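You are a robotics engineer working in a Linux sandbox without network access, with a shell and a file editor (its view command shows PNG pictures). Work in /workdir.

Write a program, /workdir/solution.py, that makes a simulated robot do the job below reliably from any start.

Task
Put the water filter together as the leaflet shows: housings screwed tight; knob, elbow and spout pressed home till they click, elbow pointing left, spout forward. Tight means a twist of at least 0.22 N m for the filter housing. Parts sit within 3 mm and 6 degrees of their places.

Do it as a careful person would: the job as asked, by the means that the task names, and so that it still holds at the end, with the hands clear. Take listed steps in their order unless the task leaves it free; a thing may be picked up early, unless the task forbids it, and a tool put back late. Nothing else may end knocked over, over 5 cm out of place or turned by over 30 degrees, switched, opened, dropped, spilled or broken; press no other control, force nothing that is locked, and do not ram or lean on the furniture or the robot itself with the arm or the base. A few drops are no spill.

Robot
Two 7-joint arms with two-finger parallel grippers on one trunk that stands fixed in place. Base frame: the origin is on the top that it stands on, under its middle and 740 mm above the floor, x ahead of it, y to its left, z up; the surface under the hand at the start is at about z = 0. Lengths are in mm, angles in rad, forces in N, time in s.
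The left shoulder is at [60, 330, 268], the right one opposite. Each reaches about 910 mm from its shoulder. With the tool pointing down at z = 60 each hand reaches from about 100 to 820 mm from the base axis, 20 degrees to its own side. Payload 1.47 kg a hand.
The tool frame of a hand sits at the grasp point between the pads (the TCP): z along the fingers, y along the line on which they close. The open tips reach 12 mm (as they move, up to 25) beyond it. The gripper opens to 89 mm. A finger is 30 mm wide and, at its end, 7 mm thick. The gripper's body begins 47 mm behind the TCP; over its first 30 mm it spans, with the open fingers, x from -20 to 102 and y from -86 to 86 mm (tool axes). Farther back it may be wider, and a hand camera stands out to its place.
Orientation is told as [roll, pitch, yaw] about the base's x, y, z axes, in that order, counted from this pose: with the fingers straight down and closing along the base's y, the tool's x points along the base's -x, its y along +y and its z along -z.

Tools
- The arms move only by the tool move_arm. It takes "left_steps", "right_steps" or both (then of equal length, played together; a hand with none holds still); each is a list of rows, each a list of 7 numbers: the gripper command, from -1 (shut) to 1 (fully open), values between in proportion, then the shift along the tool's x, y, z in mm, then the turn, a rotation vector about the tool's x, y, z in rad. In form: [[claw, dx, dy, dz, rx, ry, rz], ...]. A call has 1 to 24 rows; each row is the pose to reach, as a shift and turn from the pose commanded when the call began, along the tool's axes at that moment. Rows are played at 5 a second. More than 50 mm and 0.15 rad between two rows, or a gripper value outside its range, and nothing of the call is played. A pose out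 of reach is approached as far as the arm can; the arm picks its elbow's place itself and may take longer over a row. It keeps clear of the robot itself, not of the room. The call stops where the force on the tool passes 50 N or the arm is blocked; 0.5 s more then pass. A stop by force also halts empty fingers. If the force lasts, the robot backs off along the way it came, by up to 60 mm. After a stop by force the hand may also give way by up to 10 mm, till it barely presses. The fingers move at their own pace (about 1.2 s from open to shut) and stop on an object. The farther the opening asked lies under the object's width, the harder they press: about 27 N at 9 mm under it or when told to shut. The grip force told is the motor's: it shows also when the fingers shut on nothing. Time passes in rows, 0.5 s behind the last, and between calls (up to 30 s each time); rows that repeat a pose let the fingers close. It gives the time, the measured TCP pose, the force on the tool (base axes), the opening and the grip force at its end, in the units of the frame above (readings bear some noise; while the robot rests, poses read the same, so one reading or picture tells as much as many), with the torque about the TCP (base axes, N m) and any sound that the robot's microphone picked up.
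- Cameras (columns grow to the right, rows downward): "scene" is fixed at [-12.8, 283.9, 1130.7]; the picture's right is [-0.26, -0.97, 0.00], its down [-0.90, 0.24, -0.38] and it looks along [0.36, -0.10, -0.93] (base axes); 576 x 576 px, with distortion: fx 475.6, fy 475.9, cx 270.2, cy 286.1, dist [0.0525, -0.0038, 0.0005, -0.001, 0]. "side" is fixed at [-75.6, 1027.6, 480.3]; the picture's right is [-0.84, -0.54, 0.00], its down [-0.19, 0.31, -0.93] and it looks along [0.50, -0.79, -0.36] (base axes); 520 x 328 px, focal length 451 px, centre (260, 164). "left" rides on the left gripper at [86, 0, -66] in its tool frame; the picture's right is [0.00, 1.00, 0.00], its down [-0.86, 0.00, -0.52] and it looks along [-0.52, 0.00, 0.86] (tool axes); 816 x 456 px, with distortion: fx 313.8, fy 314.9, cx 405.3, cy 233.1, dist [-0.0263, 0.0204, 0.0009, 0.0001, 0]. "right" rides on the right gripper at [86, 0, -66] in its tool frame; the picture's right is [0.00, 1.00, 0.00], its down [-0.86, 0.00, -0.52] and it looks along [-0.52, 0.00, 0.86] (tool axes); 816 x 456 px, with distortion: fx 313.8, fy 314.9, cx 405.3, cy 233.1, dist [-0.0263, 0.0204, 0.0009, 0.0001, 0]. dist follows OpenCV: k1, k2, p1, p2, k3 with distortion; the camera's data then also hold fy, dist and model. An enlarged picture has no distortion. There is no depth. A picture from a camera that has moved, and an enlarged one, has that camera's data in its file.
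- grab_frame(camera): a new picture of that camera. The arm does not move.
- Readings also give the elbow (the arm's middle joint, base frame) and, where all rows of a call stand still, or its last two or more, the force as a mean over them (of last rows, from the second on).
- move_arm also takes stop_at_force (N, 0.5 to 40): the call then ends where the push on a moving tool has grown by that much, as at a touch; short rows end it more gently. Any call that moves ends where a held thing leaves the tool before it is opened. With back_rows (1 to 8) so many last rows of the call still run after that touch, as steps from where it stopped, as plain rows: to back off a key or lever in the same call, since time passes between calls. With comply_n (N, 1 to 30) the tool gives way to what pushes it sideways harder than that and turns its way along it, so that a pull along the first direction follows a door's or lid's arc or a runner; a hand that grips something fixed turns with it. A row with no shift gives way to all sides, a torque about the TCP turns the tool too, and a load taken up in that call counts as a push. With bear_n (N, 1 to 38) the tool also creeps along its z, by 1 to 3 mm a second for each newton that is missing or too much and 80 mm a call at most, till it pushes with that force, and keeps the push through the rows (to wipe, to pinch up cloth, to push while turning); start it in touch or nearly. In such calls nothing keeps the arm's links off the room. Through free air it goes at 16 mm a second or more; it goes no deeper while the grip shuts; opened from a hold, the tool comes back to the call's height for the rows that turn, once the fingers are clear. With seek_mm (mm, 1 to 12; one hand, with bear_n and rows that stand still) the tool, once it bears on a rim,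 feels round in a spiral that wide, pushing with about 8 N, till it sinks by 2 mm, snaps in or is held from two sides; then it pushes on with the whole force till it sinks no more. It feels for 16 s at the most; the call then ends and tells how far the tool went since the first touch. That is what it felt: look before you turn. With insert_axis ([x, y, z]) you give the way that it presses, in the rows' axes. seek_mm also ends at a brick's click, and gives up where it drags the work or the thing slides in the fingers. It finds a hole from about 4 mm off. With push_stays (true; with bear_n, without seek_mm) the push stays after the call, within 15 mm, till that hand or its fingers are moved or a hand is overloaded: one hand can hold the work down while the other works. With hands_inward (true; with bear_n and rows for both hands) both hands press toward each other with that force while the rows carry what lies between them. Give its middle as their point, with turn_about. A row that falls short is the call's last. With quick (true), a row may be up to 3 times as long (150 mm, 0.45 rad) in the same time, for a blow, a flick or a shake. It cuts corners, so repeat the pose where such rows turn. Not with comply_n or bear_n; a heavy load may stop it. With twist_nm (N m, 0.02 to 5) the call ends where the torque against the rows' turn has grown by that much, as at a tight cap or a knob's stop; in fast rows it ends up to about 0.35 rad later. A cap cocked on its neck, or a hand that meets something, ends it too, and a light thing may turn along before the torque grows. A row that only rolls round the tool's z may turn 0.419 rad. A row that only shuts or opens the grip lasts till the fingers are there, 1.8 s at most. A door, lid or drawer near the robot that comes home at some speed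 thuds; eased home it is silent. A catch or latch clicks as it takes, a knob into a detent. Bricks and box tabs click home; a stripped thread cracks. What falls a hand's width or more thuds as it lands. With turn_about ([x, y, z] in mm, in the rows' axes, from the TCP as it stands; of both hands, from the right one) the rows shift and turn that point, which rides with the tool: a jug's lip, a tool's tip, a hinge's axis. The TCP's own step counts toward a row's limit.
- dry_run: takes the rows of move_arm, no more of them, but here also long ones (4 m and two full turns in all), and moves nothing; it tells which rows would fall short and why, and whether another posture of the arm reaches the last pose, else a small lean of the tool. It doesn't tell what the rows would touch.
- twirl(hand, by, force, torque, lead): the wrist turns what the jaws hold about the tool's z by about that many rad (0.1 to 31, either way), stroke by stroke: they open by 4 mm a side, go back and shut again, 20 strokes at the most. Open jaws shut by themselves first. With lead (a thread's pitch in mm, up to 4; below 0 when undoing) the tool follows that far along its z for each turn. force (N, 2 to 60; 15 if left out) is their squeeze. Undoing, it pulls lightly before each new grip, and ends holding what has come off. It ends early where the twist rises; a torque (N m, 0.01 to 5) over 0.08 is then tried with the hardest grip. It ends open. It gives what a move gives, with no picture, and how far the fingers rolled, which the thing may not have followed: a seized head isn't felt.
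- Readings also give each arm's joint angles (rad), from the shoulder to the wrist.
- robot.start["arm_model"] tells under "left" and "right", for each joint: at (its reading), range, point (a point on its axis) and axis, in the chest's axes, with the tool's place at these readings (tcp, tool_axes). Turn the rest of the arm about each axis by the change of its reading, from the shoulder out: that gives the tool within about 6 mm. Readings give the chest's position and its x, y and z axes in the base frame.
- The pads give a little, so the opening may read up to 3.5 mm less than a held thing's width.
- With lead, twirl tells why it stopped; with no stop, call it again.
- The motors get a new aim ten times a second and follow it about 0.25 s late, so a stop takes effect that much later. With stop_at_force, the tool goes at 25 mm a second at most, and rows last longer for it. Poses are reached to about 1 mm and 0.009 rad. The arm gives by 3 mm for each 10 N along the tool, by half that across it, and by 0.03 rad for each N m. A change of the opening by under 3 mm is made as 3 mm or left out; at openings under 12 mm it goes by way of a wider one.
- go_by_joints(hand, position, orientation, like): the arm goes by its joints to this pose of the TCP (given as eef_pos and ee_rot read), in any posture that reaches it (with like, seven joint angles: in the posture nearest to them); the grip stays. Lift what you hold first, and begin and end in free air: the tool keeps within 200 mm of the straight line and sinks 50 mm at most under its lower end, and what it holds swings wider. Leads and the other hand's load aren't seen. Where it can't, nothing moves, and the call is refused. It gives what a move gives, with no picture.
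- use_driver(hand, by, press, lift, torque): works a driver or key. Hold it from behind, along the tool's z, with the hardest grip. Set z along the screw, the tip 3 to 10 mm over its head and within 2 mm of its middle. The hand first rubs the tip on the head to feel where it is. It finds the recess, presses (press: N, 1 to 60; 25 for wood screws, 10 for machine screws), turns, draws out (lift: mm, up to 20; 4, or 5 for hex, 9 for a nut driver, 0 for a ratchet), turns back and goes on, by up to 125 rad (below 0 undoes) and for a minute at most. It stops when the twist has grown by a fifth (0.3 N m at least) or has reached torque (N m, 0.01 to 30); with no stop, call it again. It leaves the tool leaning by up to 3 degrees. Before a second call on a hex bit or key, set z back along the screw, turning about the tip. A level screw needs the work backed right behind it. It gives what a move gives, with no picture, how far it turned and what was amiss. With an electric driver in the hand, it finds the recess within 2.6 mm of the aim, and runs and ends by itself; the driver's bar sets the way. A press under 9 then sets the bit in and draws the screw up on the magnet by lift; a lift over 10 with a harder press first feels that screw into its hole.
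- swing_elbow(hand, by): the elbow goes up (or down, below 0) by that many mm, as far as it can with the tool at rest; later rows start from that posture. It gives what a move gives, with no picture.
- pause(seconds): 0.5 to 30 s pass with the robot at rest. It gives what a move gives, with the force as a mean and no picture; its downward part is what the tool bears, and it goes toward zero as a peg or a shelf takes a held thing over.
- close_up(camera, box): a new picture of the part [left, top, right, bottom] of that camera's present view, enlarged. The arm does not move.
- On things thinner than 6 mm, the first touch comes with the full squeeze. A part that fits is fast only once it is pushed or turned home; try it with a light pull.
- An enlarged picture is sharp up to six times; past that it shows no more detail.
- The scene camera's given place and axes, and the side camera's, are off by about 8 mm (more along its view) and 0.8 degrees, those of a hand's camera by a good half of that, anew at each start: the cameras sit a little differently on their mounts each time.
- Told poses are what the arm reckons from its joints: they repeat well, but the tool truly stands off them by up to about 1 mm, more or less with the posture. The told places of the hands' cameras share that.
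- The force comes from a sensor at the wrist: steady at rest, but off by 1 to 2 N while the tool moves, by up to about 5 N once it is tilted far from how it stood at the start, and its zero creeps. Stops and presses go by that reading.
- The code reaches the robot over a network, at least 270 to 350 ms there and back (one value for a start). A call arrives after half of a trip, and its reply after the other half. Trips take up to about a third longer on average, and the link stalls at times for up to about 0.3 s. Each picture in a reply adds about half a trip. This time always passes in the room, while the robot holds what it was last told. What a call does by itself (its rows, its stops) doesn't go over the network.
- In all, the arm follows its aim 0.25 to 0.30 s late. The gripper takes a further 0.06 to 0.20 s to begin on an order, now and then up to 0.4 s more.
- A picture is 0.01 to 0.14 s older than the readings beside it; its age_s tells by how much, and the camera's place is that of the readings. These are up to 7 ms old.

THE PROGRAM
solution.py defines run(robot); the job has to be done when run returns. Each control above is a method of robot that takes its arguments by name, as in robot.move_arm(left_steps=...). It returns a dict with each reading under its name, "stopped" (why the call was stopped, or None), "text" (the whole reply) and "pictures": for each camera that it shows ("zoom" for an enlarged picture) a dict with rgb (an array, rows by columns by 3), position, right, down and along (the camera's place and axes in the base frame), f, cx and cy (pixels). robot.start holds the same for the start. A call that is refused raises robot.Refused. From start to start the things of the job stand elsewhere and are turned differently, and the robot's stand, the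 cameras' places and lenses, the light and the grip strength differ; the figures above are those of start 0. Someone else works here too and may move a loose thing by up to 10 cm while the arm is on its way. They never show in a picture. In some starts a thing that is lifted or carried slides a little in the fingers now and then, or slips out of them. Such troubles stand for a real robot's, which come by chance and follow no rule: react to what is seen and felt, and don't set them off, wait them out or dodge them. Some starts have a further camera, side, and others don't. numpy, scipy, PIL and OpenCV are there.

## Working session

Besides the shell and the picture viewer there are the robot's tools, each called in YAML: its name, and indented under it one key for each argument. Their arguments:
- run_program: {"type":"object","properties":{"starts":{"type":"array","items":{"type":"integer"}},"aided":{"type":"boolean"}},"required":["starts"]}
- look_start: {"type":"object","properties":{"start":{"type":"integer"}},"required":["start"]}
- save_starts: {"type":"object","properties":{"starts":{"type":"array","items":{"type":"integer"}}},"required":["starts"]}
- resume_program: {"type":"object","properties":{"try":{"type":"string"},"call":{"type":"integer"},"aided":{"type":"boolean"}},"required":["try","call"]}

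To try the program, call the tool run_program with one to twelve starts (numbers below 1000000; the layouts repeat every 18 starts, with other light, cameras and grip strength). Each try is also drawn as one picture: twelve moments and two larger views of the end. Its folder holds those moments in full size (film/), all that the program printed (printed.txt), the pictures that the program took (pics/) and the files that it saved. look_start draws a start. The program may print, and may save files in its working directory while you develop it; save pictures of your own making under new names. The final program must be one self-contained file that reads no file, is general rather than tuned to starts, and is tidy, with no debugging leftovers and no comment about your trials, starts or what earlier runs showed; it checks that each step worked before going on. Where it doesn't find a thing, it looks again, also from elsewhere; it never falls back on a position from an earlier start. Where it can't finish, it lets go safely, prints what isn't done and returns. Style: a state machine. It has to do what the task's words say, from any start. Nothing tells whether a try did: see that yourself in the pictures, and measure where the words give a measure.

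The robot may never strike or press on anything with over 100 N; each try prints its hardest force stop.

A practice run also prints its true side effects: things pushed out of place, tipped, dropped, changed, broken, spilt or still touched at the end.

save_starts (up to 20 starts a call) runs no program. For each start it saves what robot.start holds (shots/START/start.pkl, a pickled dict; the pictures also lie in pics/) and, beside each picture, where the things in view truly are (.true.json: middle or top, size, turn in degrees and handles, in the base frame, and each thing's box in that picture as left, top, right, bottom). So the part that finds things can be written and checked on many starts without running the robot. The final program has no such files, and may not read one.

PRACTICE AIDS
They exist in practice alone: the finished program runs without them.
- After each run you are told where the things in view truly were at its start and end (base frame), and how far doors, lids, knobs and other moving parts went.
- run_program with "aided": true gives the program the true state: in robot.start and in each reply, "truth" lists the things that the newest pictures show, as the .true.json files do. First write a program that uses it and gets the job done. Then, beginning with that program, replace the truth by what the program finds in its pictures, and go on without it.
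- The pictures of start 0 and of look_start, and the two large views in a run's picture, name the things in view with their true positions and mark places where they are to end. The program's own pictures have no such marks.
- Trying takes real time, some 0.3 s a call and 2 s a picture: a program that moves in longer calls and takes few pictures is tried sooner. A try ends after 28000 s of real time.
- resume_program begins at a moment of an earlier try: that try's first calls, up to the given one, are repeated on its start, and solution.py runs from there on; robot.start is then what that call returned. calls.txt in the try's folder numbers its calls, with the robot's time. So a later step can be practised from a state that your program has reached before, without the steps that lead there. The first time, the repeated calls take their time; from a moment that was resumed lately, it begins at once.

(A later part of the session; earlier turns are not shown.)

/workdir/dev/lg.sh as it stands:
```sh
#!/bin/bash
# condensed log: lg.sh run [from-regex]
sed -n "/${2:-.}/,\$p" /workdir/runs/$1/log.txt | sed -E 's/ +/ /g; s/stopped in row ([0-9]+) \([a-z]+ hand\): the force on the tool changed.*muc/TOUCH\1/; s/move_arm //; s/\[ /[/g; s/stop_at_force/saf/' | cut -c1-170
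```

```bash
cd /workdir/dev; cat p7_room.py p9_plan.py
```

```text
# --------------------------------------------------------------------------------------
# The room: what stands where
# --------------------------------------------------------------------------------------

TABLE_TOP = block((-300, -2000, -100), (1200, 2000, 0), is_floor=True)
MAST = [post(62, 0, 170), rod(30, (-20, 0, 100), (-200, 0, 600))]
UNSEEN_ROOM = [block((600, -2000, 0), (900, 2000, 1500)), block((-200, -2000, 0), (900, 2000, 190)),
               block((480, -2000, 0), (900, 2000, 270))]       # kept clear of until the room is seen
PARTS = [SEAL, HOUSING, CARTRIDGES["sediment"], CARTRIDGES["mineral"], KNOB, CARTRIDGES["carbon"], SPOUT, ELBOW]
LEANING = (9, 9, 9, 0.4, 0.4, 0.3)     # how far a part that leans on something may be off a level rest


def fit_middle(kind, start, spread, views, **manner):
    """Fit a thing's pose, turning it about its middle; a housing's outline is tried both ways round."""
    middle = frame(kind.middle * (kind in PARTS))
    shape, back = moved_shape(inverse(middle), kind.shape), inverse(middle)
    found = fit(shape, start @ middle, spread, views, **manner)
    if kind is HOUSING and found.merit > 0.25 and cap_evidence(found.pose @ back, views) < 0.3:
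        found = max(found, fit(shape, found.pose @ turn(Y, np.pi), spread, views, **manner),
                    key=lambda either: either.merit + 0.15 * cap_evidence(either.pose @ back, views))
    return replace(found, pose=found.pose @ back)


def fit_afresh(kind, start, spread, views, grain):
    """Fit a thing that may not be there at all; a part counts less if it lacks its tint or hardly stands out."""
    found = fit_middle(kind, start, spread, views, grain=grain)
    found.support *= min(0.25 + kind.tinted_share(found.pose, views), 1)
    if kind in PARTS and found.merit > 0.38:
        found.support -= 1.5 * max(0.18 - standing_out(kind.shape, found, views, grain), 0)
    return found


class Room:
    def __init__(self, fixtures):
        self.fixtures = [TABLE_TOP, *MAST, *fixtures]
        self.table = None
        self.assembly = BASE
        self.things = []
        self.phantoms = []      # things that a close look did not bear out

    def all(self, kind):
        return [thing for thing in self.things if thing.kind is kind]

    @property
    def base(self):
        return next(iter(self.all(self.assembly)), None)

    def solids(self, without=()):
        if self.table is None:
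            return self.fixtures + UNSEEN_ROOM
        return self.fixtures + [solid for thing in self.things if thing not in without for solid in thing.solids]

    def fixed_solids(self):
        return self.solids(without=[thing for thing in self.things if thing.kind not in (WALL, LEAFLET, TRAY)])

    def covers(self, without=(), floor=4):
        """The solids that stand up from a floor."""
        return [solid for solid in self.solids(without) if solid.pose[2, 3] + solid.half[2] > floor + 4]

    def floor_height(self, point):
        """The height of the table, tray, plate or boss under a point."""
        return max(solid.pose[2, 3] + solid.half[2] for solid in self.solids() if solid.is_floor
                   and np.all(np.abs(apply(inverse(solid.pose), point)[:2]) < solid.half[:2]))

    def on_floor(self, kind, pose):
        """A fitted pose; a part that seems to have sunk into its floor is put on top of it."""
        if kind not in PARTS:
            return pose
        points = apply(pose, kind.skin)
        lowest = points[points[:, 2] < points[:, 2].min() + 1.5]
        depth = min(self.floor_height(point) - point[2] for point in lowest[::1 + len(lowest) // 12])
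        return raised(pose, depth) if 0 < depth < 10 else pose

    def is_vacant(self, kind, pose, step=None):
        """Whether a thing could be at this pose; the step's part may be on the fitting that takes it."""
        thing, solids = Thing(kind, raised(pose, 3)), self.solids()
        if step and kind is step.kind and self.base:
            solids = self.solids(without=[self.base]) + off_axis(self.base.solids, self.base.pose @ step.places[0])
        return (Solids(solids).gap(thing.middle[None]) > 0
                and all(np.linalg.norm(other.middle - thing.middle) > 20 for other in self.all(kind)))

    def free_spots(self, part, arms, count=8):
        """Spots on a level floor, with room all round and within easy reach, the nearest to the part first."""
        others = Solids([replace(solid, is_floor=False) for solid in self.covers(without=[part])])
        low, high = self.table
        spots = [np.array([x, y, 0]) for x in np.arange(200, high[0] - 150, 30)
                 for y in np.arange(low[1] + 90, high[1] - 90, 30)
                 if all(280 < np.linalg.norm((x, y) - arm.linkage.shoulder[:2]) < 620 for arm in arms)]
        spots = [spot + self.floor_height(spot) * Z for spot in spots
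                 if others.gap(spot + np.outer((8, 50, 100), Z), enough=80) > 62]
        spots.sort(key=lambda spot: np.linalg.norm(spot - part.middle))
        chosen = []
        for spot in spots:
            if all(np.linalg.norm(spot - other) > 70 for other in chosen):
                chosen.append(spot)
        return chosen[:count]

    def free_holders(self, part):
        others = [thing for thing in self.things if thing.kind in HOLDERS and thing is not part]
        return [holder for holder in self.all(HOLDER) if all(distance(other.pose, holder.pose) > 8 for other in others)]

    def put(self, thing, pose):
        thing.pose = pose
        self.things = [*(other for other in self.things if other is not thing), thing]

    def mistrust(self, thing):
        thing.is_sure = False
        if thing.kind in PARTS:
            self.phantoms.append(Thing(thing.kind, thing.pose))

    def credit(self, kind, found):
        """A fit's merit, less what close looks at the same place have said against it."""
        middle = Thing(kind, found.pose).middle
        return found.merit - 0.06 * sum(np.linalg.norm(other.middle - middle) < 15
                                        for other in self.phantoms if other.kind is kind)

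    def seeds(self, kind, plan, level, count, step, rests=None):
        """The likeliest poses for a kind of thing that lies on a floor of about this height."""
        for rest in kind.rests if rests is None else rests:
            yaws = [0] if kind.is_round and abs(rest[2, 2]) > 0.9 else kind.yaws
            poses = plan.matches(kind.shape, raised(rest, level), yaws)
            poses = (raised(pose, self.floor_height(pose[:3, 3]) - level) for pose in poses)
            poses = itertools.islice((pose for pose in poses if self.is_vacant(kind, pose, step)), 8 * count)
            yield from sorted(poses, key=lambda pose: -likeness(kind.shape, pose, plan.views, 3.0))[:count]

    def hints(self, kind, step):
        """Poses where a kind of part belongs: in its holder, or on its way into its seat."""
        poses = [tray.pose @ turn(Z, yaw) @ HOLDERS[kind]
                 for tray in self.all(TRAY) for yaw in (0, np.pi) if kind in HOLDERS]
        if kind is step.kind and self.base:
            poses += [raised(self.base.pose @ step.places[0], height) for height in (1, 7, 14)]
        return poses

    def add(self, kind, found):
        """Take a fit for true; a part found in its holder tells where the holders are."""
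        is_sure = kind not in PARTS or kind is not KNOB and found.pose[2, 2] > 0.998 and found.merit > 0.5
        self.things.append(Thing(kind, self.on_floor(kind, found.pose), is_sure))
        for tray, yaw in itertools.product(self.all(TRAY), (0, np.pi)):
            rack = tray.pose @ turn(Z, yaw)
            if kind in HOLDERS and distance(rack @ HOLDERS[kind], found.pose) < 10 and not self.all(HOLDER):
                self.things += [Thing(HOLDER, rack @ place) for place in HOLDERS.values()]

    def find(self, kind, wanted, views, former, step):
        """Add things of a kind till there are so many, as far as the views show them."""
        views = [view.behind(self.covers()) for view in views]
        low, high = self.table
        plan = Plan(views, (high[0] - 330, low[1]) if kind is LEAFLET else low - 10, high + 10)
        is_part = kind not in (LEAFLET, self.assembly, TRAY)
        spread = (8, 8, 6, 0.04, 0.04, 0.15) if is_part else (6, 6, 1, 0.003, 0.003, 0.04)
        known = [thing.pose for thing in former if thing.kind is kind] + self.hints(kind, step)
        fits = []

        def leaning():
            for found in sorted(fits, key=lambda found: -self.credit(kind, found))[:12]:
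                if self.is_vacant(kind, found.pose, step):
                    yield from (raised(found.pose, height) for height in (4, 14))

        searches = [(known, spread, 0.5), (self.seeds(kind, plan, 3, wanted + 3, step), spread, 0.46),
                    (self.seeds(kind, plan, 32, 8, step), spread, 0.46),
                    (self.seeds(kind, plan, 3, 8, step, kind.leans), LEANING, 0.46),
                    (leaning() if is_part else [], LEANING, 0.38)]
        for seeds, spread, least in searches:
            if len(self.all(kind)) < wanted:
                fits += [fit_afresh(kind, seed, spread, views, 0.9) for seed in seeds]
            for found in sorted(fits, key=lambda found: -self.credit(kind, found)):
                if len(self.all(kind)) < wanted and self.credit(kind, found) > least:
                    if self.is_vacant(kind, found.pose, step):
                        self.add(kind, found)

    def find_closely(self, part, views, step):
        """Find out from close views how a part lies; tell whether it is there at all."""
        kind = part.kind
        self.things.remove(part)
        views = [view.behind(self.covers()) for view in views]
        plan = Plan(views, part.middle[:2] - 45, part.middle[:2] + 45)
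        seeds = [part.pose, *self.seeds(kind, plan, self.floor_height(part.middle), 2, step)]
        fits = [fit_afresh(kind, seed, (6, 6, 6, 0.1, 0.1, 0.15), views, 0.4) for seed in seeds]
        if max(found.merit for found in fits) < 0.55:
            fits += [fit_afresh(kind, found.pose, LEANING, views, 0.4) for found in fits]
        found = max(fits, key=lambda found: found.merit)
        if found.merit < 0.38:
            self.mistrust(part)
            return False
        self.things.append(Thing(kind, self.on_floor(kind, found.pose)))
        return True

    def is_in_sight(self, thing, views):
        point = thing.middle[None]
        return any(distance(view.pose, thing.pose) < 600 and view.shows(point, border=40)[0] for view in views)

    def survey(self, views, parts, step):
        """Find the table, what stands on it, and these kinds of part, each as often as it is listed.

        What is known stays as it is where the views don't show it.
        """
        if self.table is None:
            plan = Plan([view.behind(self.fixtures[1:]) for view in views], (-150, -950), (900, 950))
            self.table = plan.extent("green")
            self.things = [Thing(WALL, frame(self.table[1][0] * X))]
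        base = self.base
        former = [thing for thing in self.things
                  if (thing is base or thing.kind in PARTS) and self.is_in_sight(thing, views)]
        self.things = [thing for thing in self.things if thing not in former]
        for kind, wanted in ((LEAFLET, 1), (self.assembly, 1), (TRAY, 2)):
            self.find(kind, wanted, views, former, step)
        if base and not self.base:
            self.things.append(replace(base, is_sure=False))
        for kind in PARTS:
            self.find(kind, parts.count(kind), views, former, step)


# --------------------------------------------------------------------------------------
# Grips, and choosing where an arm has room for them
# --------------------------------------------------------------------------------------

SPARE = 14.0        # how much wider than a part the fingers open for it
AMPLE = 22.0        # more room than this is worth nothing
STROKE = 1.3        # how far the hand turns a housing at a time


@dataclass(eq=False)
class Grip:
    point: np.ndarray       # where the fingers pinch, in the part's frame
    tool: np.ndarray        # the tool's pose in the part's frame
    width: float            # the opening while the part is held
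    cost: float             # how much more room it must leave than the plainest grip to be chosen
    is_makeshift: bool = False      # only good for laying the part down elsewhere

    @property
    def is_straight(self):
        return self.tool[2, 2] < -0.999

    def way_out(self, kind):
        """How far the tool has to back off till the fingertips are clear of the part."""
        points = apply(inverse(self.tool), kind.skin)
        return tip_reach(self.width) - points[np.abs(points[:, 0]) < 25, 2].min() + 12

    def lookout(self, kind, pose):
        """The tool's pose from which a part is looked at before the hand comes down."""
        way_out = self.way_out(kind)
        return raised(backed(pose @ self.tool, way_out), max(35, 105 - way_out))


def grips(point, width, depth, pitches=(0,), shifts=(0,), turns=(0,), cost=0.0):
    """Grips with the fingertips depth beyond the point, pitched either way about the line on which they close.

    A shift above 0 brings the fingertips' lower corner toward the point.
    """
    return [Grip(np.array(point, float),
                 frame(point) @ turn(Z, yaw) @ turn(Y, side * pitch) @ DOWN
                 @ frame((side * shift, 0, depth - tip_reach(width))),
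                 width, cost + 10 * pitch + 0.3 * abs(shift))
            for pitch in pitches for shift in shifts for yaw in turns for side in ((1, -1) if pitch or shift else (1,))]


def makeshifts(point, width, ways, closing):
    """Grips on a part that has fallen awkwardly: the fingers come along one of the ways and close along a line."""
    return [Grip(np.array(point, float),
                 frame(point, np.c_[np.cross(y, way), y, way]) @ frame((5 - tip_reach(width)) * Z), width, 20, True)
            for way in ways for y in (closing, -closing)]


def stub_grips(rolls):
    """Grips on the elbow's stub alone, with the hand rolled about it."""
    return [Grip(np.array([18.0, 0, 20]),
                 frame((25, 0, 20)) @ turn(X, side * roll) @ turn(Z, yaw) @ DOWN @ frame((6 - tip_reach(17)) * Z), 17, 6)
            for roll in rolls for side in (1, -1) for yaw in BOTH_SIDES]


def tamps(top, turns, rolls=(0.3, 0.55)):
    """Ways to set the shut fingertips on a part's top; a rolled hand touches it with one finger's edge."""
    return [Grip(top * Z, frame(top * Z) @ turn(Z, yaw) @ turn(X, roll) @ DOWN
                 @ frame((0, 6 * np.sign(roll), -tip_reach(0))), 0, 10 * abs(roll))
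            for roll in (0, *rolls, *np.negative(rolls)) for yaw in turns]


def clear_views(choice, kind, point):
    """The grips that keep the hand off a part and leave the camera a view of a point on it."""
    body, cover = Solids(HAND_BODY), Solids([solid for solid in kind.solids if solid.pose[2, 3] > 100])
    return [grip for grip in choice if body.gap(apply(inverse(grip.tool), kind.skin)) > 5
            and not cover.hides((grip.tool @ CAMERA_MOUNT)[:3, 3], np.array([point], float))[0]]


BOTH_SIDES, CROSSWISE = (0, np.pi), (np.pi / 2, -np.pi / 2)
GRIPS = {
    KNOB: grips((0, 0, 10), 25, 6, shifts=(0, 8)) + grips((0, 0, 10), 25, 3, (0.3, 0.5), (0, 7))
    + grips((0, 0, 8), 25, 0, (0.78,)) + grips((0, 0, 12), 25, 0, (0.78,), cost=4)
    + grips((0, 0, 9), 25, 8, (1.57,), (0, 8, -8)) + grips((0, 0, 6), 25, 0, (2.36,)),
    SEAL: [grip for side in (1, -1) for pitch, shift in ((0.3, 9), (0.55, 12))
           for grip in grips((0, 26 * side, 3), 6.5, 0.5, (pitch,), (shift,))]
    + grips((0, 23.6, 3), 10, 2, cost=14) + makeshifts((26, 0, 2), 5, [-X], Z),
    HOUSING: grips((0, 0, 88), 56, 13) + grips((0, 0, 72), 56, 12, (0.3, 0.6, 0.8, 1.0, 1.2))
    + grips((0, 0, 85), 56, 12, (1.45,)) + grips((0, 0, 52), 56, 14, (1.57,))
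    + grips((0, 0, 30), 56, 12, (2.0, 2.4)),
    ELBOW: grips((0, 0, 20), 18, 8, turns=BOTH_SIDES) + grips((0, 0, 20), 18, 6, (0.25, 0.5), turns=BOTH_SIDES)
    + grips((8.5, 0, 20), 35, 5, (0.78,), (-9,), CROSSWISE) + grips((8.5, 0, 20), 35, 5, (1.57,), turns=CROSSWISE)
    + stub_grips((0.45, 0.7)) + makeshifts((26, 0, 20), 17, (Y, -Y), Z) + makeshifts((0, 0, -5), 18, (Y, -Y), X)
    + makeshifts((0, 0, -1), 18, (unit(Z + Y), unit(Z - Y)), X),
    SPOUT: clear_views(grips((0, 0, 105), 10, 12, (0, 0.25), turns=BOTH_SIDES)
                       + grips((0, 0, 120), 10, 12, (0, 0.25, 0.5), turns=BOTH_SIDES, cost=4)
                       + grips((0, 0, 20), 18, 5, (0.78,), (-9,), CROSSWISE)
                       + grips((0, 0, 20), 18, 6, (1.57,), turns=CROSSWISE)
                       + grips((0, 0, 52), 10, 4, (0.78,), (-9,), CROSSWISE, cost=6)
                       + grips((0, 0, 52), 10, 4, (1.57,), turns=CROSSWISE, cost=6)
                       + grips((0, 0, 80), 10, 4, (1.57,), turns=CROSSWISE, cost=10), SPOUT, (0, 0, 0))
    + makeshifts((30, 0, 145), 10, (Y, -Y), Z) + makeshifts((60, 0, 105), 10, (Y, -Y), X)
    + makeshifts((0, 0, 102), 10, (Y, -Y), X),
    BASE: grips((*PORTS["carbon"], 41), 45, 6, turns=all_round(12)),
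    **dict.fromkeys(CARTRIDGES.values(), grips((0, 0, 72), 38, 13)
                    + grips((0, 0, 62), 38, 6, (0.3, 0.6, 0.8, 1.0, 1.2)) + grips((0, 0, 43), 38, 12, (1.57,))),
}
TAMPS = {KNOB: tamps(18, [0]), ELBOW: tamps(30, all_round(16))}
NUDGES = tamps(0, [0], (0.3, 0.55, 0.8)) + grips((0, 0, 0), 0, 0, (0.3, 0.6), (12,))


def spins(kind, pose, count=24):
    """The poses in which a part is the same as in this one; a leaning part's first has its y level."""
    if not kind.is_round:
        return [pose]
    start = np.arctan2(pose[2, 1], pose[2, 0]) if abs(pose[2, 2]) < 0.98 else 0.0
    return [pose @ turn(Z, start + angle) for angle in all_round(count)]


def best_place(arm, kind, grip, places, obstacles, sights, rise, stroke=0.0):
    """The merit and the index of the part's place where the arm has the best room and view with this grip.

    The hand has to come down to it from rise above, and to turn there by stroke.
    """
    tools = np.reshape(places, (-1, 4, 4)) @ grip.tool
    fingers = np.r_[finger_skin(grip.width + SPARE), finger_skin(grip.width)]
    slopes = np.abs(tools[:, 2, 1] - grip.tool[2, 1] * (not grip.is_makeshift))     # of the fingers' closing line
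    indices = [index for index, tool in enumerate(tools) if tool[2, 2] < -0.05 and slopes[index] < 0.6
               and obstacles.gap(apply(tool, fingers), enough=2) > 1.5]
    if not indices:
        return -np.inf, None
    way_out, tools = grip.way_out(kind), tools[indices]
    paths = np.array([[tool, backed(tool, way_out), raised(tool, rise / 2), raised(tool, rise),
                       raised(backed(tool, way_out), 35),
                       *(tool @ turn(Z, share * stroke) for share in (0.33, 0.67, 1) if stroke)] for tool in tools])
    angles, leeway = arm.linkage.solve(paths)
    angles, leeway = angles.reshape(len(paths), -1, 7), leeway.reshape(len(paths), -1).min(1)
    ease = (8 * np.minimum(leeway, 0.5) - 30 * slopes[indices] - grip.cost
            - np.maximum(0, -arm.side * tools[:, 1, 3]) / 25)
    best = -np.inf, None
    for k in np.argsort(-ease):
        if ease[k] + AMPLE + 7 < best[0]:
            break
        swung = np.abs(angles[k, :, 2]).max() > 0.01
        if leeway[k] > 0.1 and np.ptp(angles[k, :, 6]) < 2 and not (swung and stroke):
            gap = arm.gaps(angles[k], obstacles, hand_skin(grip.width + SPARE)).min()
            seen = View(arm.lens, paths[k, 2] @ arm.mount, [obstacles]).shows(sights(places[indices[k]]), 20).mean()
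            merit = ease[k] + min(gap, AMPLE) + 8 * seen - 3 * swung
            if gap > 1.5 and merit > best[0]:
                best = merit, indices[k]
    return best
```

```bash
cd /workdir/dev; cat dbg.py; for s in 437 434; do echo == $s; grep -nE "^[a-z_]+: |SKIP|DROPPING|FORCED|Not done" ../runs/037_start$s/log.txt | cut -c1-150; done
```

```text
# ===== DEBUG =====
import pickle,time,sys,traceback,warnings; warnings.filterwarnings('ignore','Gimbal')
np.set_printoptions(precision=1,suppress=True,linewidth=200)
DBG=dict(n=0,job=None,t0=time.process_time(),truth={},w0=time.time())
T_MAX=2300; W_MAX=80*60
class Watchdog(BaseException): pass
_print=print; _log=open('log.txt','w')
def print(*a,**k):
    k.pop('flush',None); _print(*a,file=_log,flush=True,**k)
    if a and isinstance(a[0],str) and not a[0].startswith((' ','[')) and not EXP: _print('%s#%d'%(DBG['job'].steps[0].kind.name[:4] if DBG['job'] and DBG['job'].steps else '',DBG['job'].robot.k if DBG['job'] else 0),*[str(x)[:90] for x in a])
import io,base64,zlib,os
os.makedirs('ck',exist_ok=True)
def _names():
    N={k:v for k,v in globals().items() if isinstance(v,Kind)}
    N.update({'c'+k:v for k,v in CARTRIDGES.items()}); N.update({'step%d'%i:v for i,v in enumerate(STEPS)})
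    return N
class _P(pickle.Pickler):
    def persistent_id(s,o):
        if isinstance(o,Spy): return 'robot'
        if isinstance(o,Kind) or any(o is g for g in STEPS):
            for k,v in _names().items():
                if v is o: return k
            return 'asm:'+','.join(str(i) for i,q in enumerate(STEPS) if q not in DBG['job'].steps)
        if isinstance(o,View): return 'none'
        if isinstance(o,np.ndarray) and o.ndim==3 and o.dtype==np.uint8: return 'img%d,%d'%o.shape[:2]
class _U(pickle.Unpickler):
    def find_class(s,m,n): return globals()[n] if n in globals() and isinstance(globals()[n],type) and not m.startswith(('numpy','builtins')) else super().find_class(m,n)
    def persistent_load(s,k):
        if k=='robot': return s.robot
        if k=='none': return None
        if k.startswith('img'): return np.zeros((*map(int,k[3:].split(',')),3),np.uint8)
        if k.startswith('asm'):
            if not hasattr(s,'asm'): s.asm=functools.reduce(with_part,[STEPS[int(i)] for i in k[4:].split(',') if i] if ':' in k else STEPS[:int(k[3:])],BASE)
            return s.asm
        return _names()[k]
import types
_m=types.ModuleType('solmod'); sys.modules['solmod']=_m
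for _k,_v in list(globals().items()):
    if isinstance(_v,type) and _v.__module__==__name__: _v.__module__='solmod'; setattr(_m,_k,_v)
def _save(job,st):
    try:
        b=io.BytesIO(); _P(b).dump((job,st.name)); open('ck/%d_%s.pkl'%(job.robot.k,st.name),'wb').write(zlib.compress(b.getvalue()))
    except Exception as e: print('     ck failed',e)
def _load(data,robot):
    u=_U(io.BytesIO(zlib.decompress(data))); u.robot=robot; return u.load()
def _overlay(v,items):
    im=np.ascontiguousarray(v.rgb[:,:,::-1]).copy()
    for shape,pose in items:
        for e in edges_of(shape,pose,[v],np.eye(3)):
            off,con=e.nearest(1.)
            for p,o,c,s in zip(e.pixels,off,con,e.scale):
                cv2.circle(im,tuple(int(x) for x in p*16),16,(0,255,0) if c>.5 and abs(o)<max(1.1,.5*s) else (0,0,255),-1,cv2.LINE_AA,4)
    return im
def _ps(p): return '%s %s'%(p[:3,3],np.degrees(Rotation.from_matrix(p[:3,:3]).as_euler('xyz')))
def _vd(v): return dict(jpg=cv2.imencode('.jpg',v.rgb,[cv2.IMWRITE_JPEG_QUALITY,97,cv2.IMWRITE_JPEG_SAMPLING_FACTOR,cv2.IMWRITE_JPEG_SAMPLING_FACTOR_444])[1],pose=v.pose,f=v.focal[0],fy=v.focal[1],cx=v.centre[0],cy=v.centre[1],dist=v.lens,covers=[dict(c.__dict__) for c in v.covers])
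_fit=fit
def fit(shape,start,spread,views,*a,**k):
    r=_fit(shape,start,spread,views,*a,**k)
    who=sys._getframe(1).f_code.co_name
    if who=='fit_middle': who=sys._getframe(2).f_code.co_name
    if k.get('grain',.3)<.35 and not DBG.get('quiet'):
        DBG['n']+=1; n=DBG['n']; d=inverse(start)@r.pose
        print('     fit %d %s m%.2f n%d moved %s %s -> %s'%(n,who,r.merit,r.count,r.pose[:3,3]-start[:3,3],np.degrees(start[:3,:3]@rotvec(d)),_ps(r.pose)))
        if who!='fit_mount':
            pickle.dump(dict(views=[_vd(v) for v in views],start=start,spread=spread,pose=r.pose,tool=DBG['job'].arm.pose,opening=DBG['job'].arm.opening),open('ck/f%03d.pk'%n,'wb'))
            cv2.imwrite('f%03d.jpg'%n,_overlay(views[-1],[(shape,r.pose)]),[cv2.IMWRITE_JPEG_QUALITY,85])
    return r
_survey=Room.survey
def _s(self,views,parts,step):
    DBG['s']=DBG.get('s',0)+1
    pickle.dump([_vd(v) for v in views],open('survey%d.pkl'%DBG['s'],'wb'))
    import fcntl; lk=open('/tmp/survey_lock%d'%(os.getpid()%3),'w'); fcntl.flock(lk,fcntl.LOCK_EX)
    before=list(self.things); _survey(self,views,parts,step); lk.close()
    print('     survey',DBG['s'],len(views),'views')
    for t in self.things:
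        if t in before: continue
        q=_near(t); print('     found %s %s %s %s'%(t.kind.name,_ps(t.pose),t.is_sure,q.replace('true','T')))
Room.survey=_s
_fc=Room.find_closely
def _f(self,part,views,step):
    DBG['n']+=1; n=DBG['n']; pickle.dump(dict(views=[_vd(v) for v in views],start=part.pose,kind=part.kind.name),open('ck/f%03d.pk'%n,'wb'))
    r=_fc(self,part,views,step); t=self.things[-1] if r else part
    print('     closely',n,part.kind.name,r,_ps(part.pose),'->',_ps(t.pose),_near(t))
    cv2.imwrite('f%03d.jpg'%n,np.hstack([_overlay(v.behind(self.covers(without=[t])),[(t.kind.shape,t.pose)])[:456] for v in views]))
    return r
Room.find_closely=_f
def _near(t):
    c=[(np.linalg.norm(t.middle-q['centre']),q) for q in DBG['truth'].values() if q['name'].endswith(t.kind.name)]
    if not c: return ''
    q=min(c,key=lambda x:x[0])[1]
    return 'true %s y%s t%s d%s'%(np.array(q['centre']),q.get('yaw'),q.get('tilt'),t.middle-q['centre'])
_fa=Job.find_again
def _f2(self,thing,*a,**k):
    try: _fa(self,thing,*a,**k)
    finally:
        if thing.kind in PARTS and DBG['truth']: print('       ',_near(thing))
Job.find_again=_f2
class Spy:
    def __init__(s,r): s.r=r; s.start=r.start; s.Refused=r.Refused; s.note(r.start); s.k=0
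    def note(s,rep):
        for q in rep.get('truth') or []:
            if 'centre' in q:
                for key in [k for k in DBG['truth'] if k[0]==q['name'] and (np.linalg.norm(np.subtract(k[1],q['centre']))<12 or not re.search('seal|housing',k[0]))]: del DBG['truth'][key]
                DBG['truth'][q['name'],tuple(q['centre'])]=q
    def __getattr__(s,name):
        f=getattr(s.r,name)
        def g(**k):
            s.k+=1
            try: rep=f(**k)
            except s.Refused as e:
                s.k-=1; print('     REFUSED',name,np.round(k.get('position',0)),str(e)[:160]); raise
            s.note(rep)
            heard=re.findall(r'heard: (.*)',rep['text'])
            J=DBG['job']; h=J.arm.name if J else 'left'
            man={a:b for a,b in k.items() if a in('stop_at_force','bear_n','twist_nm','seek_mm')}
            if name=='move_arm' and (man or sys._getframe(4).f_code.co_name=='on_grip' and sys._getframe(3).f_code.co_name=='set_opening' or sys._getframe(3).f_code.co_name=='tighten' or rep['stopped']) or heard or rep.get('stopped'):
                print('     #%d %s %s at %s op %.1f F%s T%s %s %s'%(s.k,name,man,np.array(rep[h+'_eef_pos']),rep[h+'_opening'],np.array(rep[h+'_wrist_force']),np.round(rep[h+'_torque'],2).tolist(),(rep['stopped'] or '')[:70],heard or ''),end='')
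                if J and J.held is not None and J.host is not None and J.place is not None and J.part.kind in HOLDERS:
                    T=frame(rep[h+'_eef_pos'],Rotation.from_euler('xyz',rep[h+'_ee_rot']).as_matrix())@DOWN
                    print(' tip',apply(inverse(J.host.pose@J.place)@T@J.held,-14*Z),end='')
                print()
            return rep
        return g
for _s_ in State:
    def _w(st):
        name='on_'+st.name.lower()
        if not hasattr(Job,name): return
        f=getattr(Job,name)
        def g(self):
            DBG['job']=self
            print('[%d t%.0f cpu%.0f] %s %s %s'%(self.robot.k,self.arm.readings['t'],time.process_time()-DBG['t0'],st.name,self.arm.name,self.steps[0].kind.name if self.steps else ''),flush=True)
            if self.arm.readings['t']>DBG.get('t_end',T_MAX) or time.time()-DBG['w0']>W_MAX: raise Watchdog()
            _save(self,st); r=f(self)
            if st is State.CARRY: print('     to',self.host.kind.name,_ps(self.host.pose@self.place))
            if r is State.APPROACH: print('     chose',self.arm.name,self.part.kind.name,_ps(self.part.pose),'grip cost',self.grip.cost,'rise',self.grip.way_out(self.part.kind).round())
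            return r
        setattr(Job,name,g)
    _w(_s_)
CK=None; EXP=None
def run(robot):
    try: _run(robot)
    except Watchdog: print('WATCHDOG')
    import resource; print('     rss',resource.getrusage(0).ru_maxrss//1000)
def _run(robot):
    spy=Spy(robot)
    if CK is None: return Job(spy).run()
    spy.k=CK[0]; job,st=_load(base64.b64decode(CK[1]),spy); DBG['job']=job
    job.arm.readings.update({k:v for k,v in robot.start.items() if k!='pictures'})
    for a in job.arms: a.aim=a.pose
    if EXP: return EXP(job)
    job.run(State[st])
def snap(job,name,around=None):
    v=job.arm.look(around); cv2.imwrite('%s.jpg'%name,v.rgb[:,:,::-1]); return v
def show(job,tag=''):
    a=job.arm; print(tag,'at',a.pose[:3,3],'op',a.opening,'gf',a.read('gripper_force'),'F',a.read('wrist_force'),'T',a.read('torque').round(2).tolist(),job.sounds)
== 437
45:     DROPPING spout at [ 548.5 -404.8  101.2] f 0.62
47:carry: the spout is not in the fingers
103:     DROPPING spout at [ 502.7 -522.2   87.1] f 0.29
104:carry: the spout is not in the fingers
221:     DROPPING elbow at [ 350.  -398.2   95.1] f 0.48
222:carry: the elbow is not in the fingers
299:     DROPPING elbow at [ 436.6 -619.1   73. ] f 0.00
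300:carry: the elbow is not in the fingers
395:nudge: no seal is to be seen
420:nudge: no seal is to be seen
445:nudge: no seal is to be seen
470:nudge: no seal is to be seen
== 434
46:     DROPPING elbow at [ 473.6 -427.6   95.8] f 0.44
47:carry: the elbow is not in the fingers
72:     DROPPING elbow at [ 515.  -397.1   78.1] f 0.21
73:carry: the elbow is not in the fingers
203:     DROPPING spout at [ 447.1 -521.    78.3] f 0.14
204:carry: the spout is not in the fingers
284:     DROPPING spout at [ 346.  -467.1   92.9] f 0.38
285:carry: the spout is not in the fingers
326:inspect: the spout is not where it was
344:inspect: the spout is not where it was
370:nudge: no spout is to be seen
388:inspect: the spout is not where it was
390:SKIP spout
393:inspect: the seal is not where it was
420:inspect: the seal is not where it was
```

```bash
cd /workdir/dev; ./lg.sh 037_start437 | grep -vE "fit [0-9]+|^ true|^ #" | cut -c1-170 | sed -n '1,30p;150,260p'
```

```text
[0 t0 cpu0] CALIBRATE left spout
[32 t51 cpu2] SURVEY left spout
 survey 1 12 views
 found wall [738. 0. 0.] [0. 0. 0.] True 
 found base [486.9 -232.7 -0.5] [0. -0. -23.6] True T [486. -234. 31.] y-24.0 t0 d[0.9 1.3 -0.5]
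 found tray [340.6 -581.4 0.3] [-0. 0. 0.] True T [340. -580. 10.] y-90.0 t0 d[0.6 -1.4 -3.7]
 found tray [300.1 -620.9 -0.4] [-0. 0. 90.] True T [340. -580. 10.] y-90.0 t0 d[-39.9 -40.9 -4.4]
 found housing [114.4 -434.5 27.6] [-0.7 89.9 -112.5] False T [95. -482. 28.] y-112.0 t90 d[-0.1 -1.3 -0.3]
 found housing [340.4 -525.9 4.2] [-0.2 -0. -0. ] True T [340. -525. 57.] y0.0 t0 d[0.4 -0.7 -0.3]
 found housing [441.4 -525.9 4.1] [-0.1 -0.4 0. ] True T [440. -525. 57.] y0.0 t0 d[1.1 -0.8 -0.4]
 found sediment cartridge [457. -23.3 2.5] [-0.7 0.4 -0. ] True T [457. -23. 47.] y-3.0 t0 d[0.3 0.3 -1.6]
 found mineral cartridge [357.3 -18.4 2.1] [-0.9 -0.1 -0. ] True T [357. -18. 47.] y-3.0 t0 d[0.2 0.3 -1.9]
 found knob [241.9 -540.3 4.2] [0.1 0.2 -0. ] False T [242. -539. 13.] y-141.0 t0 d[-0.1 -1.3 0.2]
 found carbon cartridge [300.3 -6.4 2.9] [-0.3 0.3 0. ] True T [300. -7. 47.] y-92.0 t0 d[0.5 0.8 -1.1]
 found spout [441.3 -622.4 18.3] [0.4 1.4 -89.9] True T [440. -651. 88.] y0.0 t2 d[0.9 -1.3 -2.6]
 found holder [340.6 -623.4 20.3] [-0. -0. -90.] True 
 found holder [440.6 -625.4 20.3] [-0. -0. -90.] True 
 found elbow [340.2 -620.9 18.2] [0.4 0. -88.7] True T [340. -628. 28.] y90.0 t0 d[0.3 -1.6 -1.8]
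 survey 2 22 views
 found base [487.4 -233. -0.4] [-0. -0. -23.7] True T [486. -234. 31.] y-24.0 t0 d[1.4 1. -0.4]
 found housing [114.7 -434.3 27.7] [-180. 89.7 67.9] False T [95. -482. 28.] y-112.0 t90 d[-0. -1. -0.5]
 found housing [340.7 -525.8 4.2] [-0.2 -0. -0. ] True T [340. -525. 57.] y0.0 t0 d[0.6 -0.6 -0.3]
 found housing [441.4 -525.9 4. ] [-0.2 -0.4 -0. ] True T [440. -525. 57.] y0.0 t0 d[1. -0.6 -0.5]
 found sediment cartridge [456.9 -23.2 2.8] [-0.8 0.4 -0. ] True T [457. -23. 47.] y-3.0 t0 d[0.2 0.4 -1.2]
 found mineral cartridge [357.5 -18.1 2.7] [-0.9 -0.3 0. ] True T [357. -18. 47.] y-3.0 t0 d[0.3 0.6 -1.3]
 found knob [241.9 -539.5 4.1] [0.1 0.7 0. ] False T [242. -539. 13.] y-141.0 t0 d[-0. -0.6 0.1]
 found carbon cartridge [301.1 -6.1 3.5] [0.1 -0.2 0. ] True T [300. -7. 47.] y-92.0 t0 d[0.9 0.9 -0.5]
 found spout [441.1 -622.2 18.1] [0.2 1.6 -90. ] True T [440. -651. 88.] y0.0 t2 d[0.9 -1.3 -2.9]
 found elbow [340.5 -620.6 18.2] [1. 0.3 -88.7] True T [340. -628. 28.] y90.0 t0 d[0.6 -1.3 -1.9]
[106 t194 cpu68] MAKE_ROOM left spout
[443 t841 cpu163] ALIGN right elbow
[453 t852 cpu164] TAP right elbow
[465 t868 cpu164] SLIDE right elbow
[467 t872 cpu164] RELEASE right elbow
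[470 t876 cpu164] INSPECT right elbow
[470 t876 cpu164] CHOOSE right elbow
 chose right elbow [438.6 -620.2 20. ] [-0. -0. -90.] grip cost 0.0 rise 30.0
[470 t876 cpu165] APPROACH right elbow
[477 t887 cpu165] GRIP right elbow
[482 t895 cpu165] CARRY right elbow
 DROPPING elbow at [436.6 -619.1 73. ] f 0.00
carry: the elbow is not in the fingers
[486 t902 cpu165] RECOVER right elbow
[489 t906 cpu165] SURVEY right elbow
 survey 6 3 views
 found housing [439.8 -524.3 4.1] [0.4 -0.2 -0. ] True T [439. -525. 57.] y0.0 t0 d[0.7 0.4 -0.4]
 found housing [339.5 -524.5 4.2] [0. -0.1 -0. ] True T [339. -525. 57.] y0.0 t0 d[0.4 0.5 -0.3]
 found housing [113. -431.5 27.7] [179. 89.8 67.8] False T [95. -482. 28.] y-112.0 t90 d[-0.9 1.6 -0.4]
 found knob [242.5 -537.7 4.7] [-0. 0.2 0. ] False T [241. -539. 13.] y-141.0 t0 d[1.5 1.3 0.7]
 found elbow [462.1 -697.3 12.3] [-89.9 0.1 34. ] False T [466. -684. 17.] y-138.0 t109 d[-1.1 -1.8 -4.7]
[499 t926 cpu174] MAKE_ROOM right elbow
[499 t926 cpu174] INSPECT right elbow
 closely 63 elbow True [462.1 -697.3 12.3] [-89.9 0.1 34. ] -> [465.6 -697.9 15.7] [-91.5 8.3 41. ] true [466. -684. 17.] y-138.0 t109 d[0.8 -2.2 -2.8]
[508 t953 cpu177] CHOOSE right elbow
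 chose right elbow [465.6 -697.9 15.7] [-91.5 8.3 41. ] grip cost 15.700000000000001 rise 26.0
[508 t953 cpu196] APPROACH right elbow
[515 t984 cpu196] GRIP right elbow
[520 t992 cpu196] CARRY right elbow
 to floor [245. -614. 13.3] [-90. 0. -90.]
[521 t1014 cpu214] ALIGN right elbow
[527 t1022 cpu214] SET_DOWN right elbow
[528 t1024 cpu214] RELEASE right elbow
[531 t1028 cpu214] INSPECT right elbow
[531 t1028 cpu214] CHOOSE right elbow
 chose right elbow [245. -614. 13.3] [-90. 0. -90.] grip cost 10.5 rise 30.0
[531 t1028 cpu215] APPROACH right elbow
[539 t1039 cpu215] GRIP right elbow
[544 t1047 cpu215] CARRY right elbow
 to base [358.3 -160. 47.3] [0. -0.1 156. ]
[547 t1055 cpu216] ALIGN right elbow
[557 t1066 cpu216] TAP right elbow
[604 t1126 cpu217] PRESS right elbow
[605 t1128 cpu217] RELEASE right elbow
[608 t1133 cpu217] VERIFY right elbow
[610 t1134 cpu217] INSPECT right elbow
 closely 81 elbow True [357.9 -159.3 48.6] [0. -0.1 155.8] -> [358.4 -160.7 48.9] [-2.1 -0.1 155.5] true [350. -158. 57.] y-23.0 t0 d[0.3 0.6 -0.1]
[620 t1149 cpu218] CHOOSE right elbow
 chose right elbow [358.4 -160.7 48.9] [0. 0. 155.5] grip cost 0 rise 12.0
[620 t1149 cpu221] APPROACH right elbow
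[625 t1163 cpu221] TAMP right elbow
[629 t1172 cpu221] RELEASE right elbow
[632 t1176 cpu221] VERIFY right elbow
[636 t1180 cpu222] INSPECT right seal
[636 t1180 cpu222] CHOOSE right seal
[636 t1180 cpu222] NUDGE right seal
nudge: no seal is to be seen
[636 t1180 cpu222] RECOVER right seal
[637 t1182 cpu222] SURVEY right seal
 survey 7 12 views
 found base [487.5 -232.8 -0.9] [-0. 0.1 -23.8] True T [487. -233. 31.] y-24.0 t0 d[-3.1 1.8 66.9]
 found housing [114.9 -434.2 27.6] [0.6 89.9 -111.3] False T [95. -482. 28.] y-112.0 t90 d[0.3 -0.9 -0.3]
 found housing [339.8 -525.7 4.1] [-0.3 -0.1 -0. ] True T [339. -525. 57.] y-1.0 t0 d[0.7 -0.4 -0.4]
 found housing [441. -525.7 4.1] [-0. -0.4 -0. ] True T [439. -525. 57.] y0.0 t0 d[1.7 -0.6 -0.4]
 found sediment cartridge [457.7 -23.5 2.9] [-0.8 -0. -0.1] True T [457. -23. 47.] y-3.0 t0 d[0.7 0.1 -1.1]
 found mineral cartridge [357.9 -18.7 2.5] [-1.2 -0.4 0. ] True T [357. -18. 47.] y-3.0 t0 d[0.6 0.2 -1.5]
 found knob [241.7 -539.8 4.2] [0.1 0.3 0. ] False T [241. -539. 13.] y-141.0 t0 d[0.7 -0.8 0.2]
 found carbon cartridge [300.7 -6.1 3.2] [-0.1 0.1 0. ] True T [300. -7. 47.] y-92.0 t0 d[0.8 1. -0.8]
 survey 8 22 views
 found base [487.5 -232.8 -0.3] [-0. -0. -23.9] True T [487. -233. 31.] y-24.0 t0 d[-3.1 1.8 67.6]
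 found housing [114.8 -433.9 27.7] [178.8 89.9 66.9] False T [95. -482. 28.] y-112.0 t90 d[0.2 -0.5 -0.3]
 found housing [339.9 -525. 4.2] [-0.1 -0.1 -0. ] True T [339. -525. 57.] y-1.0 t0 d[0.8 0.1 -0.3]
 found housing [440.9 -525.5 4.1] [-0.1 -0.4 -0. ] True T [439. -525. 57.] y0.0 t0 d[1.5 -0.4 -0.4]
 found sediment cartridge [457.6 -23.6 2.8] [-1. -0. -0.1] True T [457. -23. 47.] y-3.0 t0 d[0.6 0.1 -1.2]
 found mineral cartridge [357.9 -16.2 3.1] [0.4 -0.4 0.2] True T [357. -18. 47.] y-3.0 t0 d[0.6 1.5 -0.9]
 found knob [241.6 -538.8 4.1] [0.2 0.7 -0. ] False T [241. -539. 13.] y-141.0 t0 d[0.7 0.1 0.1]
 found carbon cartridge [301. -6. 3.5] [0.2 -0. -0. ] True T [300. -7. 47.] y-92.0 t0 d[1. 0.9 -0.5]
[713 t1310 cpu253] MAKE_ROOM right seal
[713 t1310 cpu253] INSPECT right seal
[713 t1310 cpu253] CHOOSE right seal
[713 t1310 cpu253] NUDGE right seal
nudge: no seal is to be seen
[713 t1310 cpu253] RECOVER right seal
[713 t1310 cpu253] SURVEY right seal
 survey 9 12 views
 found base [487.8 -232.9 -1. ] [0. -0. -23.8] True T [487. -233. 31.] y-24.0 t0 d[-3. 1.8 66.8]
 found housing [114.5 -434.5 27.6] [0.9 89.9 -110.7] False T [95. -482. 28.] y-112.0 t90 d[0.2 -1.3 -0.3]
 found housing [339.8 -525.3 4.2] [0. -0.2 0. ] True T [339. -525. 57.] y-1.0 t0 d[0.6 -0.3 -0.3]
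 found housing [440.9 -525.7 4.1] [0.1 -0.6 -0. ] True T [439. -525. 57.] y0.0 t0 d[1.4 -0.7 -0.4]
 found sediment cartridge [457.1 -23.6 2.2] [-0.9 0.5 -0.2] True T [457. -23. 47.] y-3.0 t0 d[0.5 0. -1.8]
 found mineral cartridge [357.6 -18.3 2.4] [-0.8 -0.2 0.1] True T [357. -18. 47.] y-3.0 t0 d[0.5 0.3 -1.6]
 found knob [241.4 -539.9 4. ] [0.4 0.9 -0. ] False T [241. -539. 13.] y-141.0 t0 d[0.5 -1. 0. ]
 found carbon cartridge [300.6 -6.3 2.9] [0.1 0.2 0. ] True T [300. -7. 47.] y-92.0 t0 d[0.7 0.6 -1.1]
 survey 10 22 views
 found base [487.9 -232.7 -0.3] [0. -0.1 -23.9] True T [487. -233. 31.] y-24.0 t0 d[-2.9 2. 67.6]
 found housing [114.9 -434.3 27.7] [179.3 89.8 67.3] False T [95. -482. 28.] y-112.0 t90 d[0.2 -0.9 -0.5]
 found housing [340. -524.9 4.2] [0. -0.2 0. ] True T [339. -525. 57.] y-1.0 t0 d[0.8 0.1 -0.3]
 found housing [441.2 -525.5 4. ] [-0. -0.7 -0. ] True T [439. -525. 57.] y0.0 t0 d[1.5 -0.5 -0.5]
 found sediment cartridge [457.1 -23.5 2.4] [-0.9 0.5 -0.2] True T [457. -23. 47.] y-3.0 t0 d[0.5 0.2 -1.6]
 found mineral cartridge [358. -18. 3.1] [-0.8 -0.5 0.1] True T [357. -18. 47.] y-3.0 t0 d[0.7 0.7 -0.9]
 found knob [241.7 -539. 4. ] [0.5 1.2 -0. ] False T [241. -539. 13.] y-141.0 t0 d[0.9 -0.1 -0. ]
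 found carbon cartridge [301.2 -6.1 3.4] [0.2 -0.2 -0. ] True T [300. -7. 47.] y-92.0 t0 d[1.1 0.8 -0.6]
[787 t1452 cpu286] MAKE_ROOM right seal
[787 t1452 cpu286] INSPECT right seal
[787 t1452 cpu286] CHOOSE right seal
[787 t1452 cpu286] NUDGE right seal
nudge: no seal is to be seen
[787 t1452 cpu286] RECOVER right seal
[787 t1452 cpu286] SURVEY right seal
 survey 11 12 views
 found base [487.6 -232.9 -0.9] [0.1 -0.1 -23.8] True T [487. -233. 31.] y-24.0 t0 d[-3.2 1.7 66.9]
 found housing [114.1 -434.2 27.2] [0.8 89.7 -110.7] False T [95. -482. 28.] y-112.0 t90 d[-0.1 -1.1 -0.5]
```

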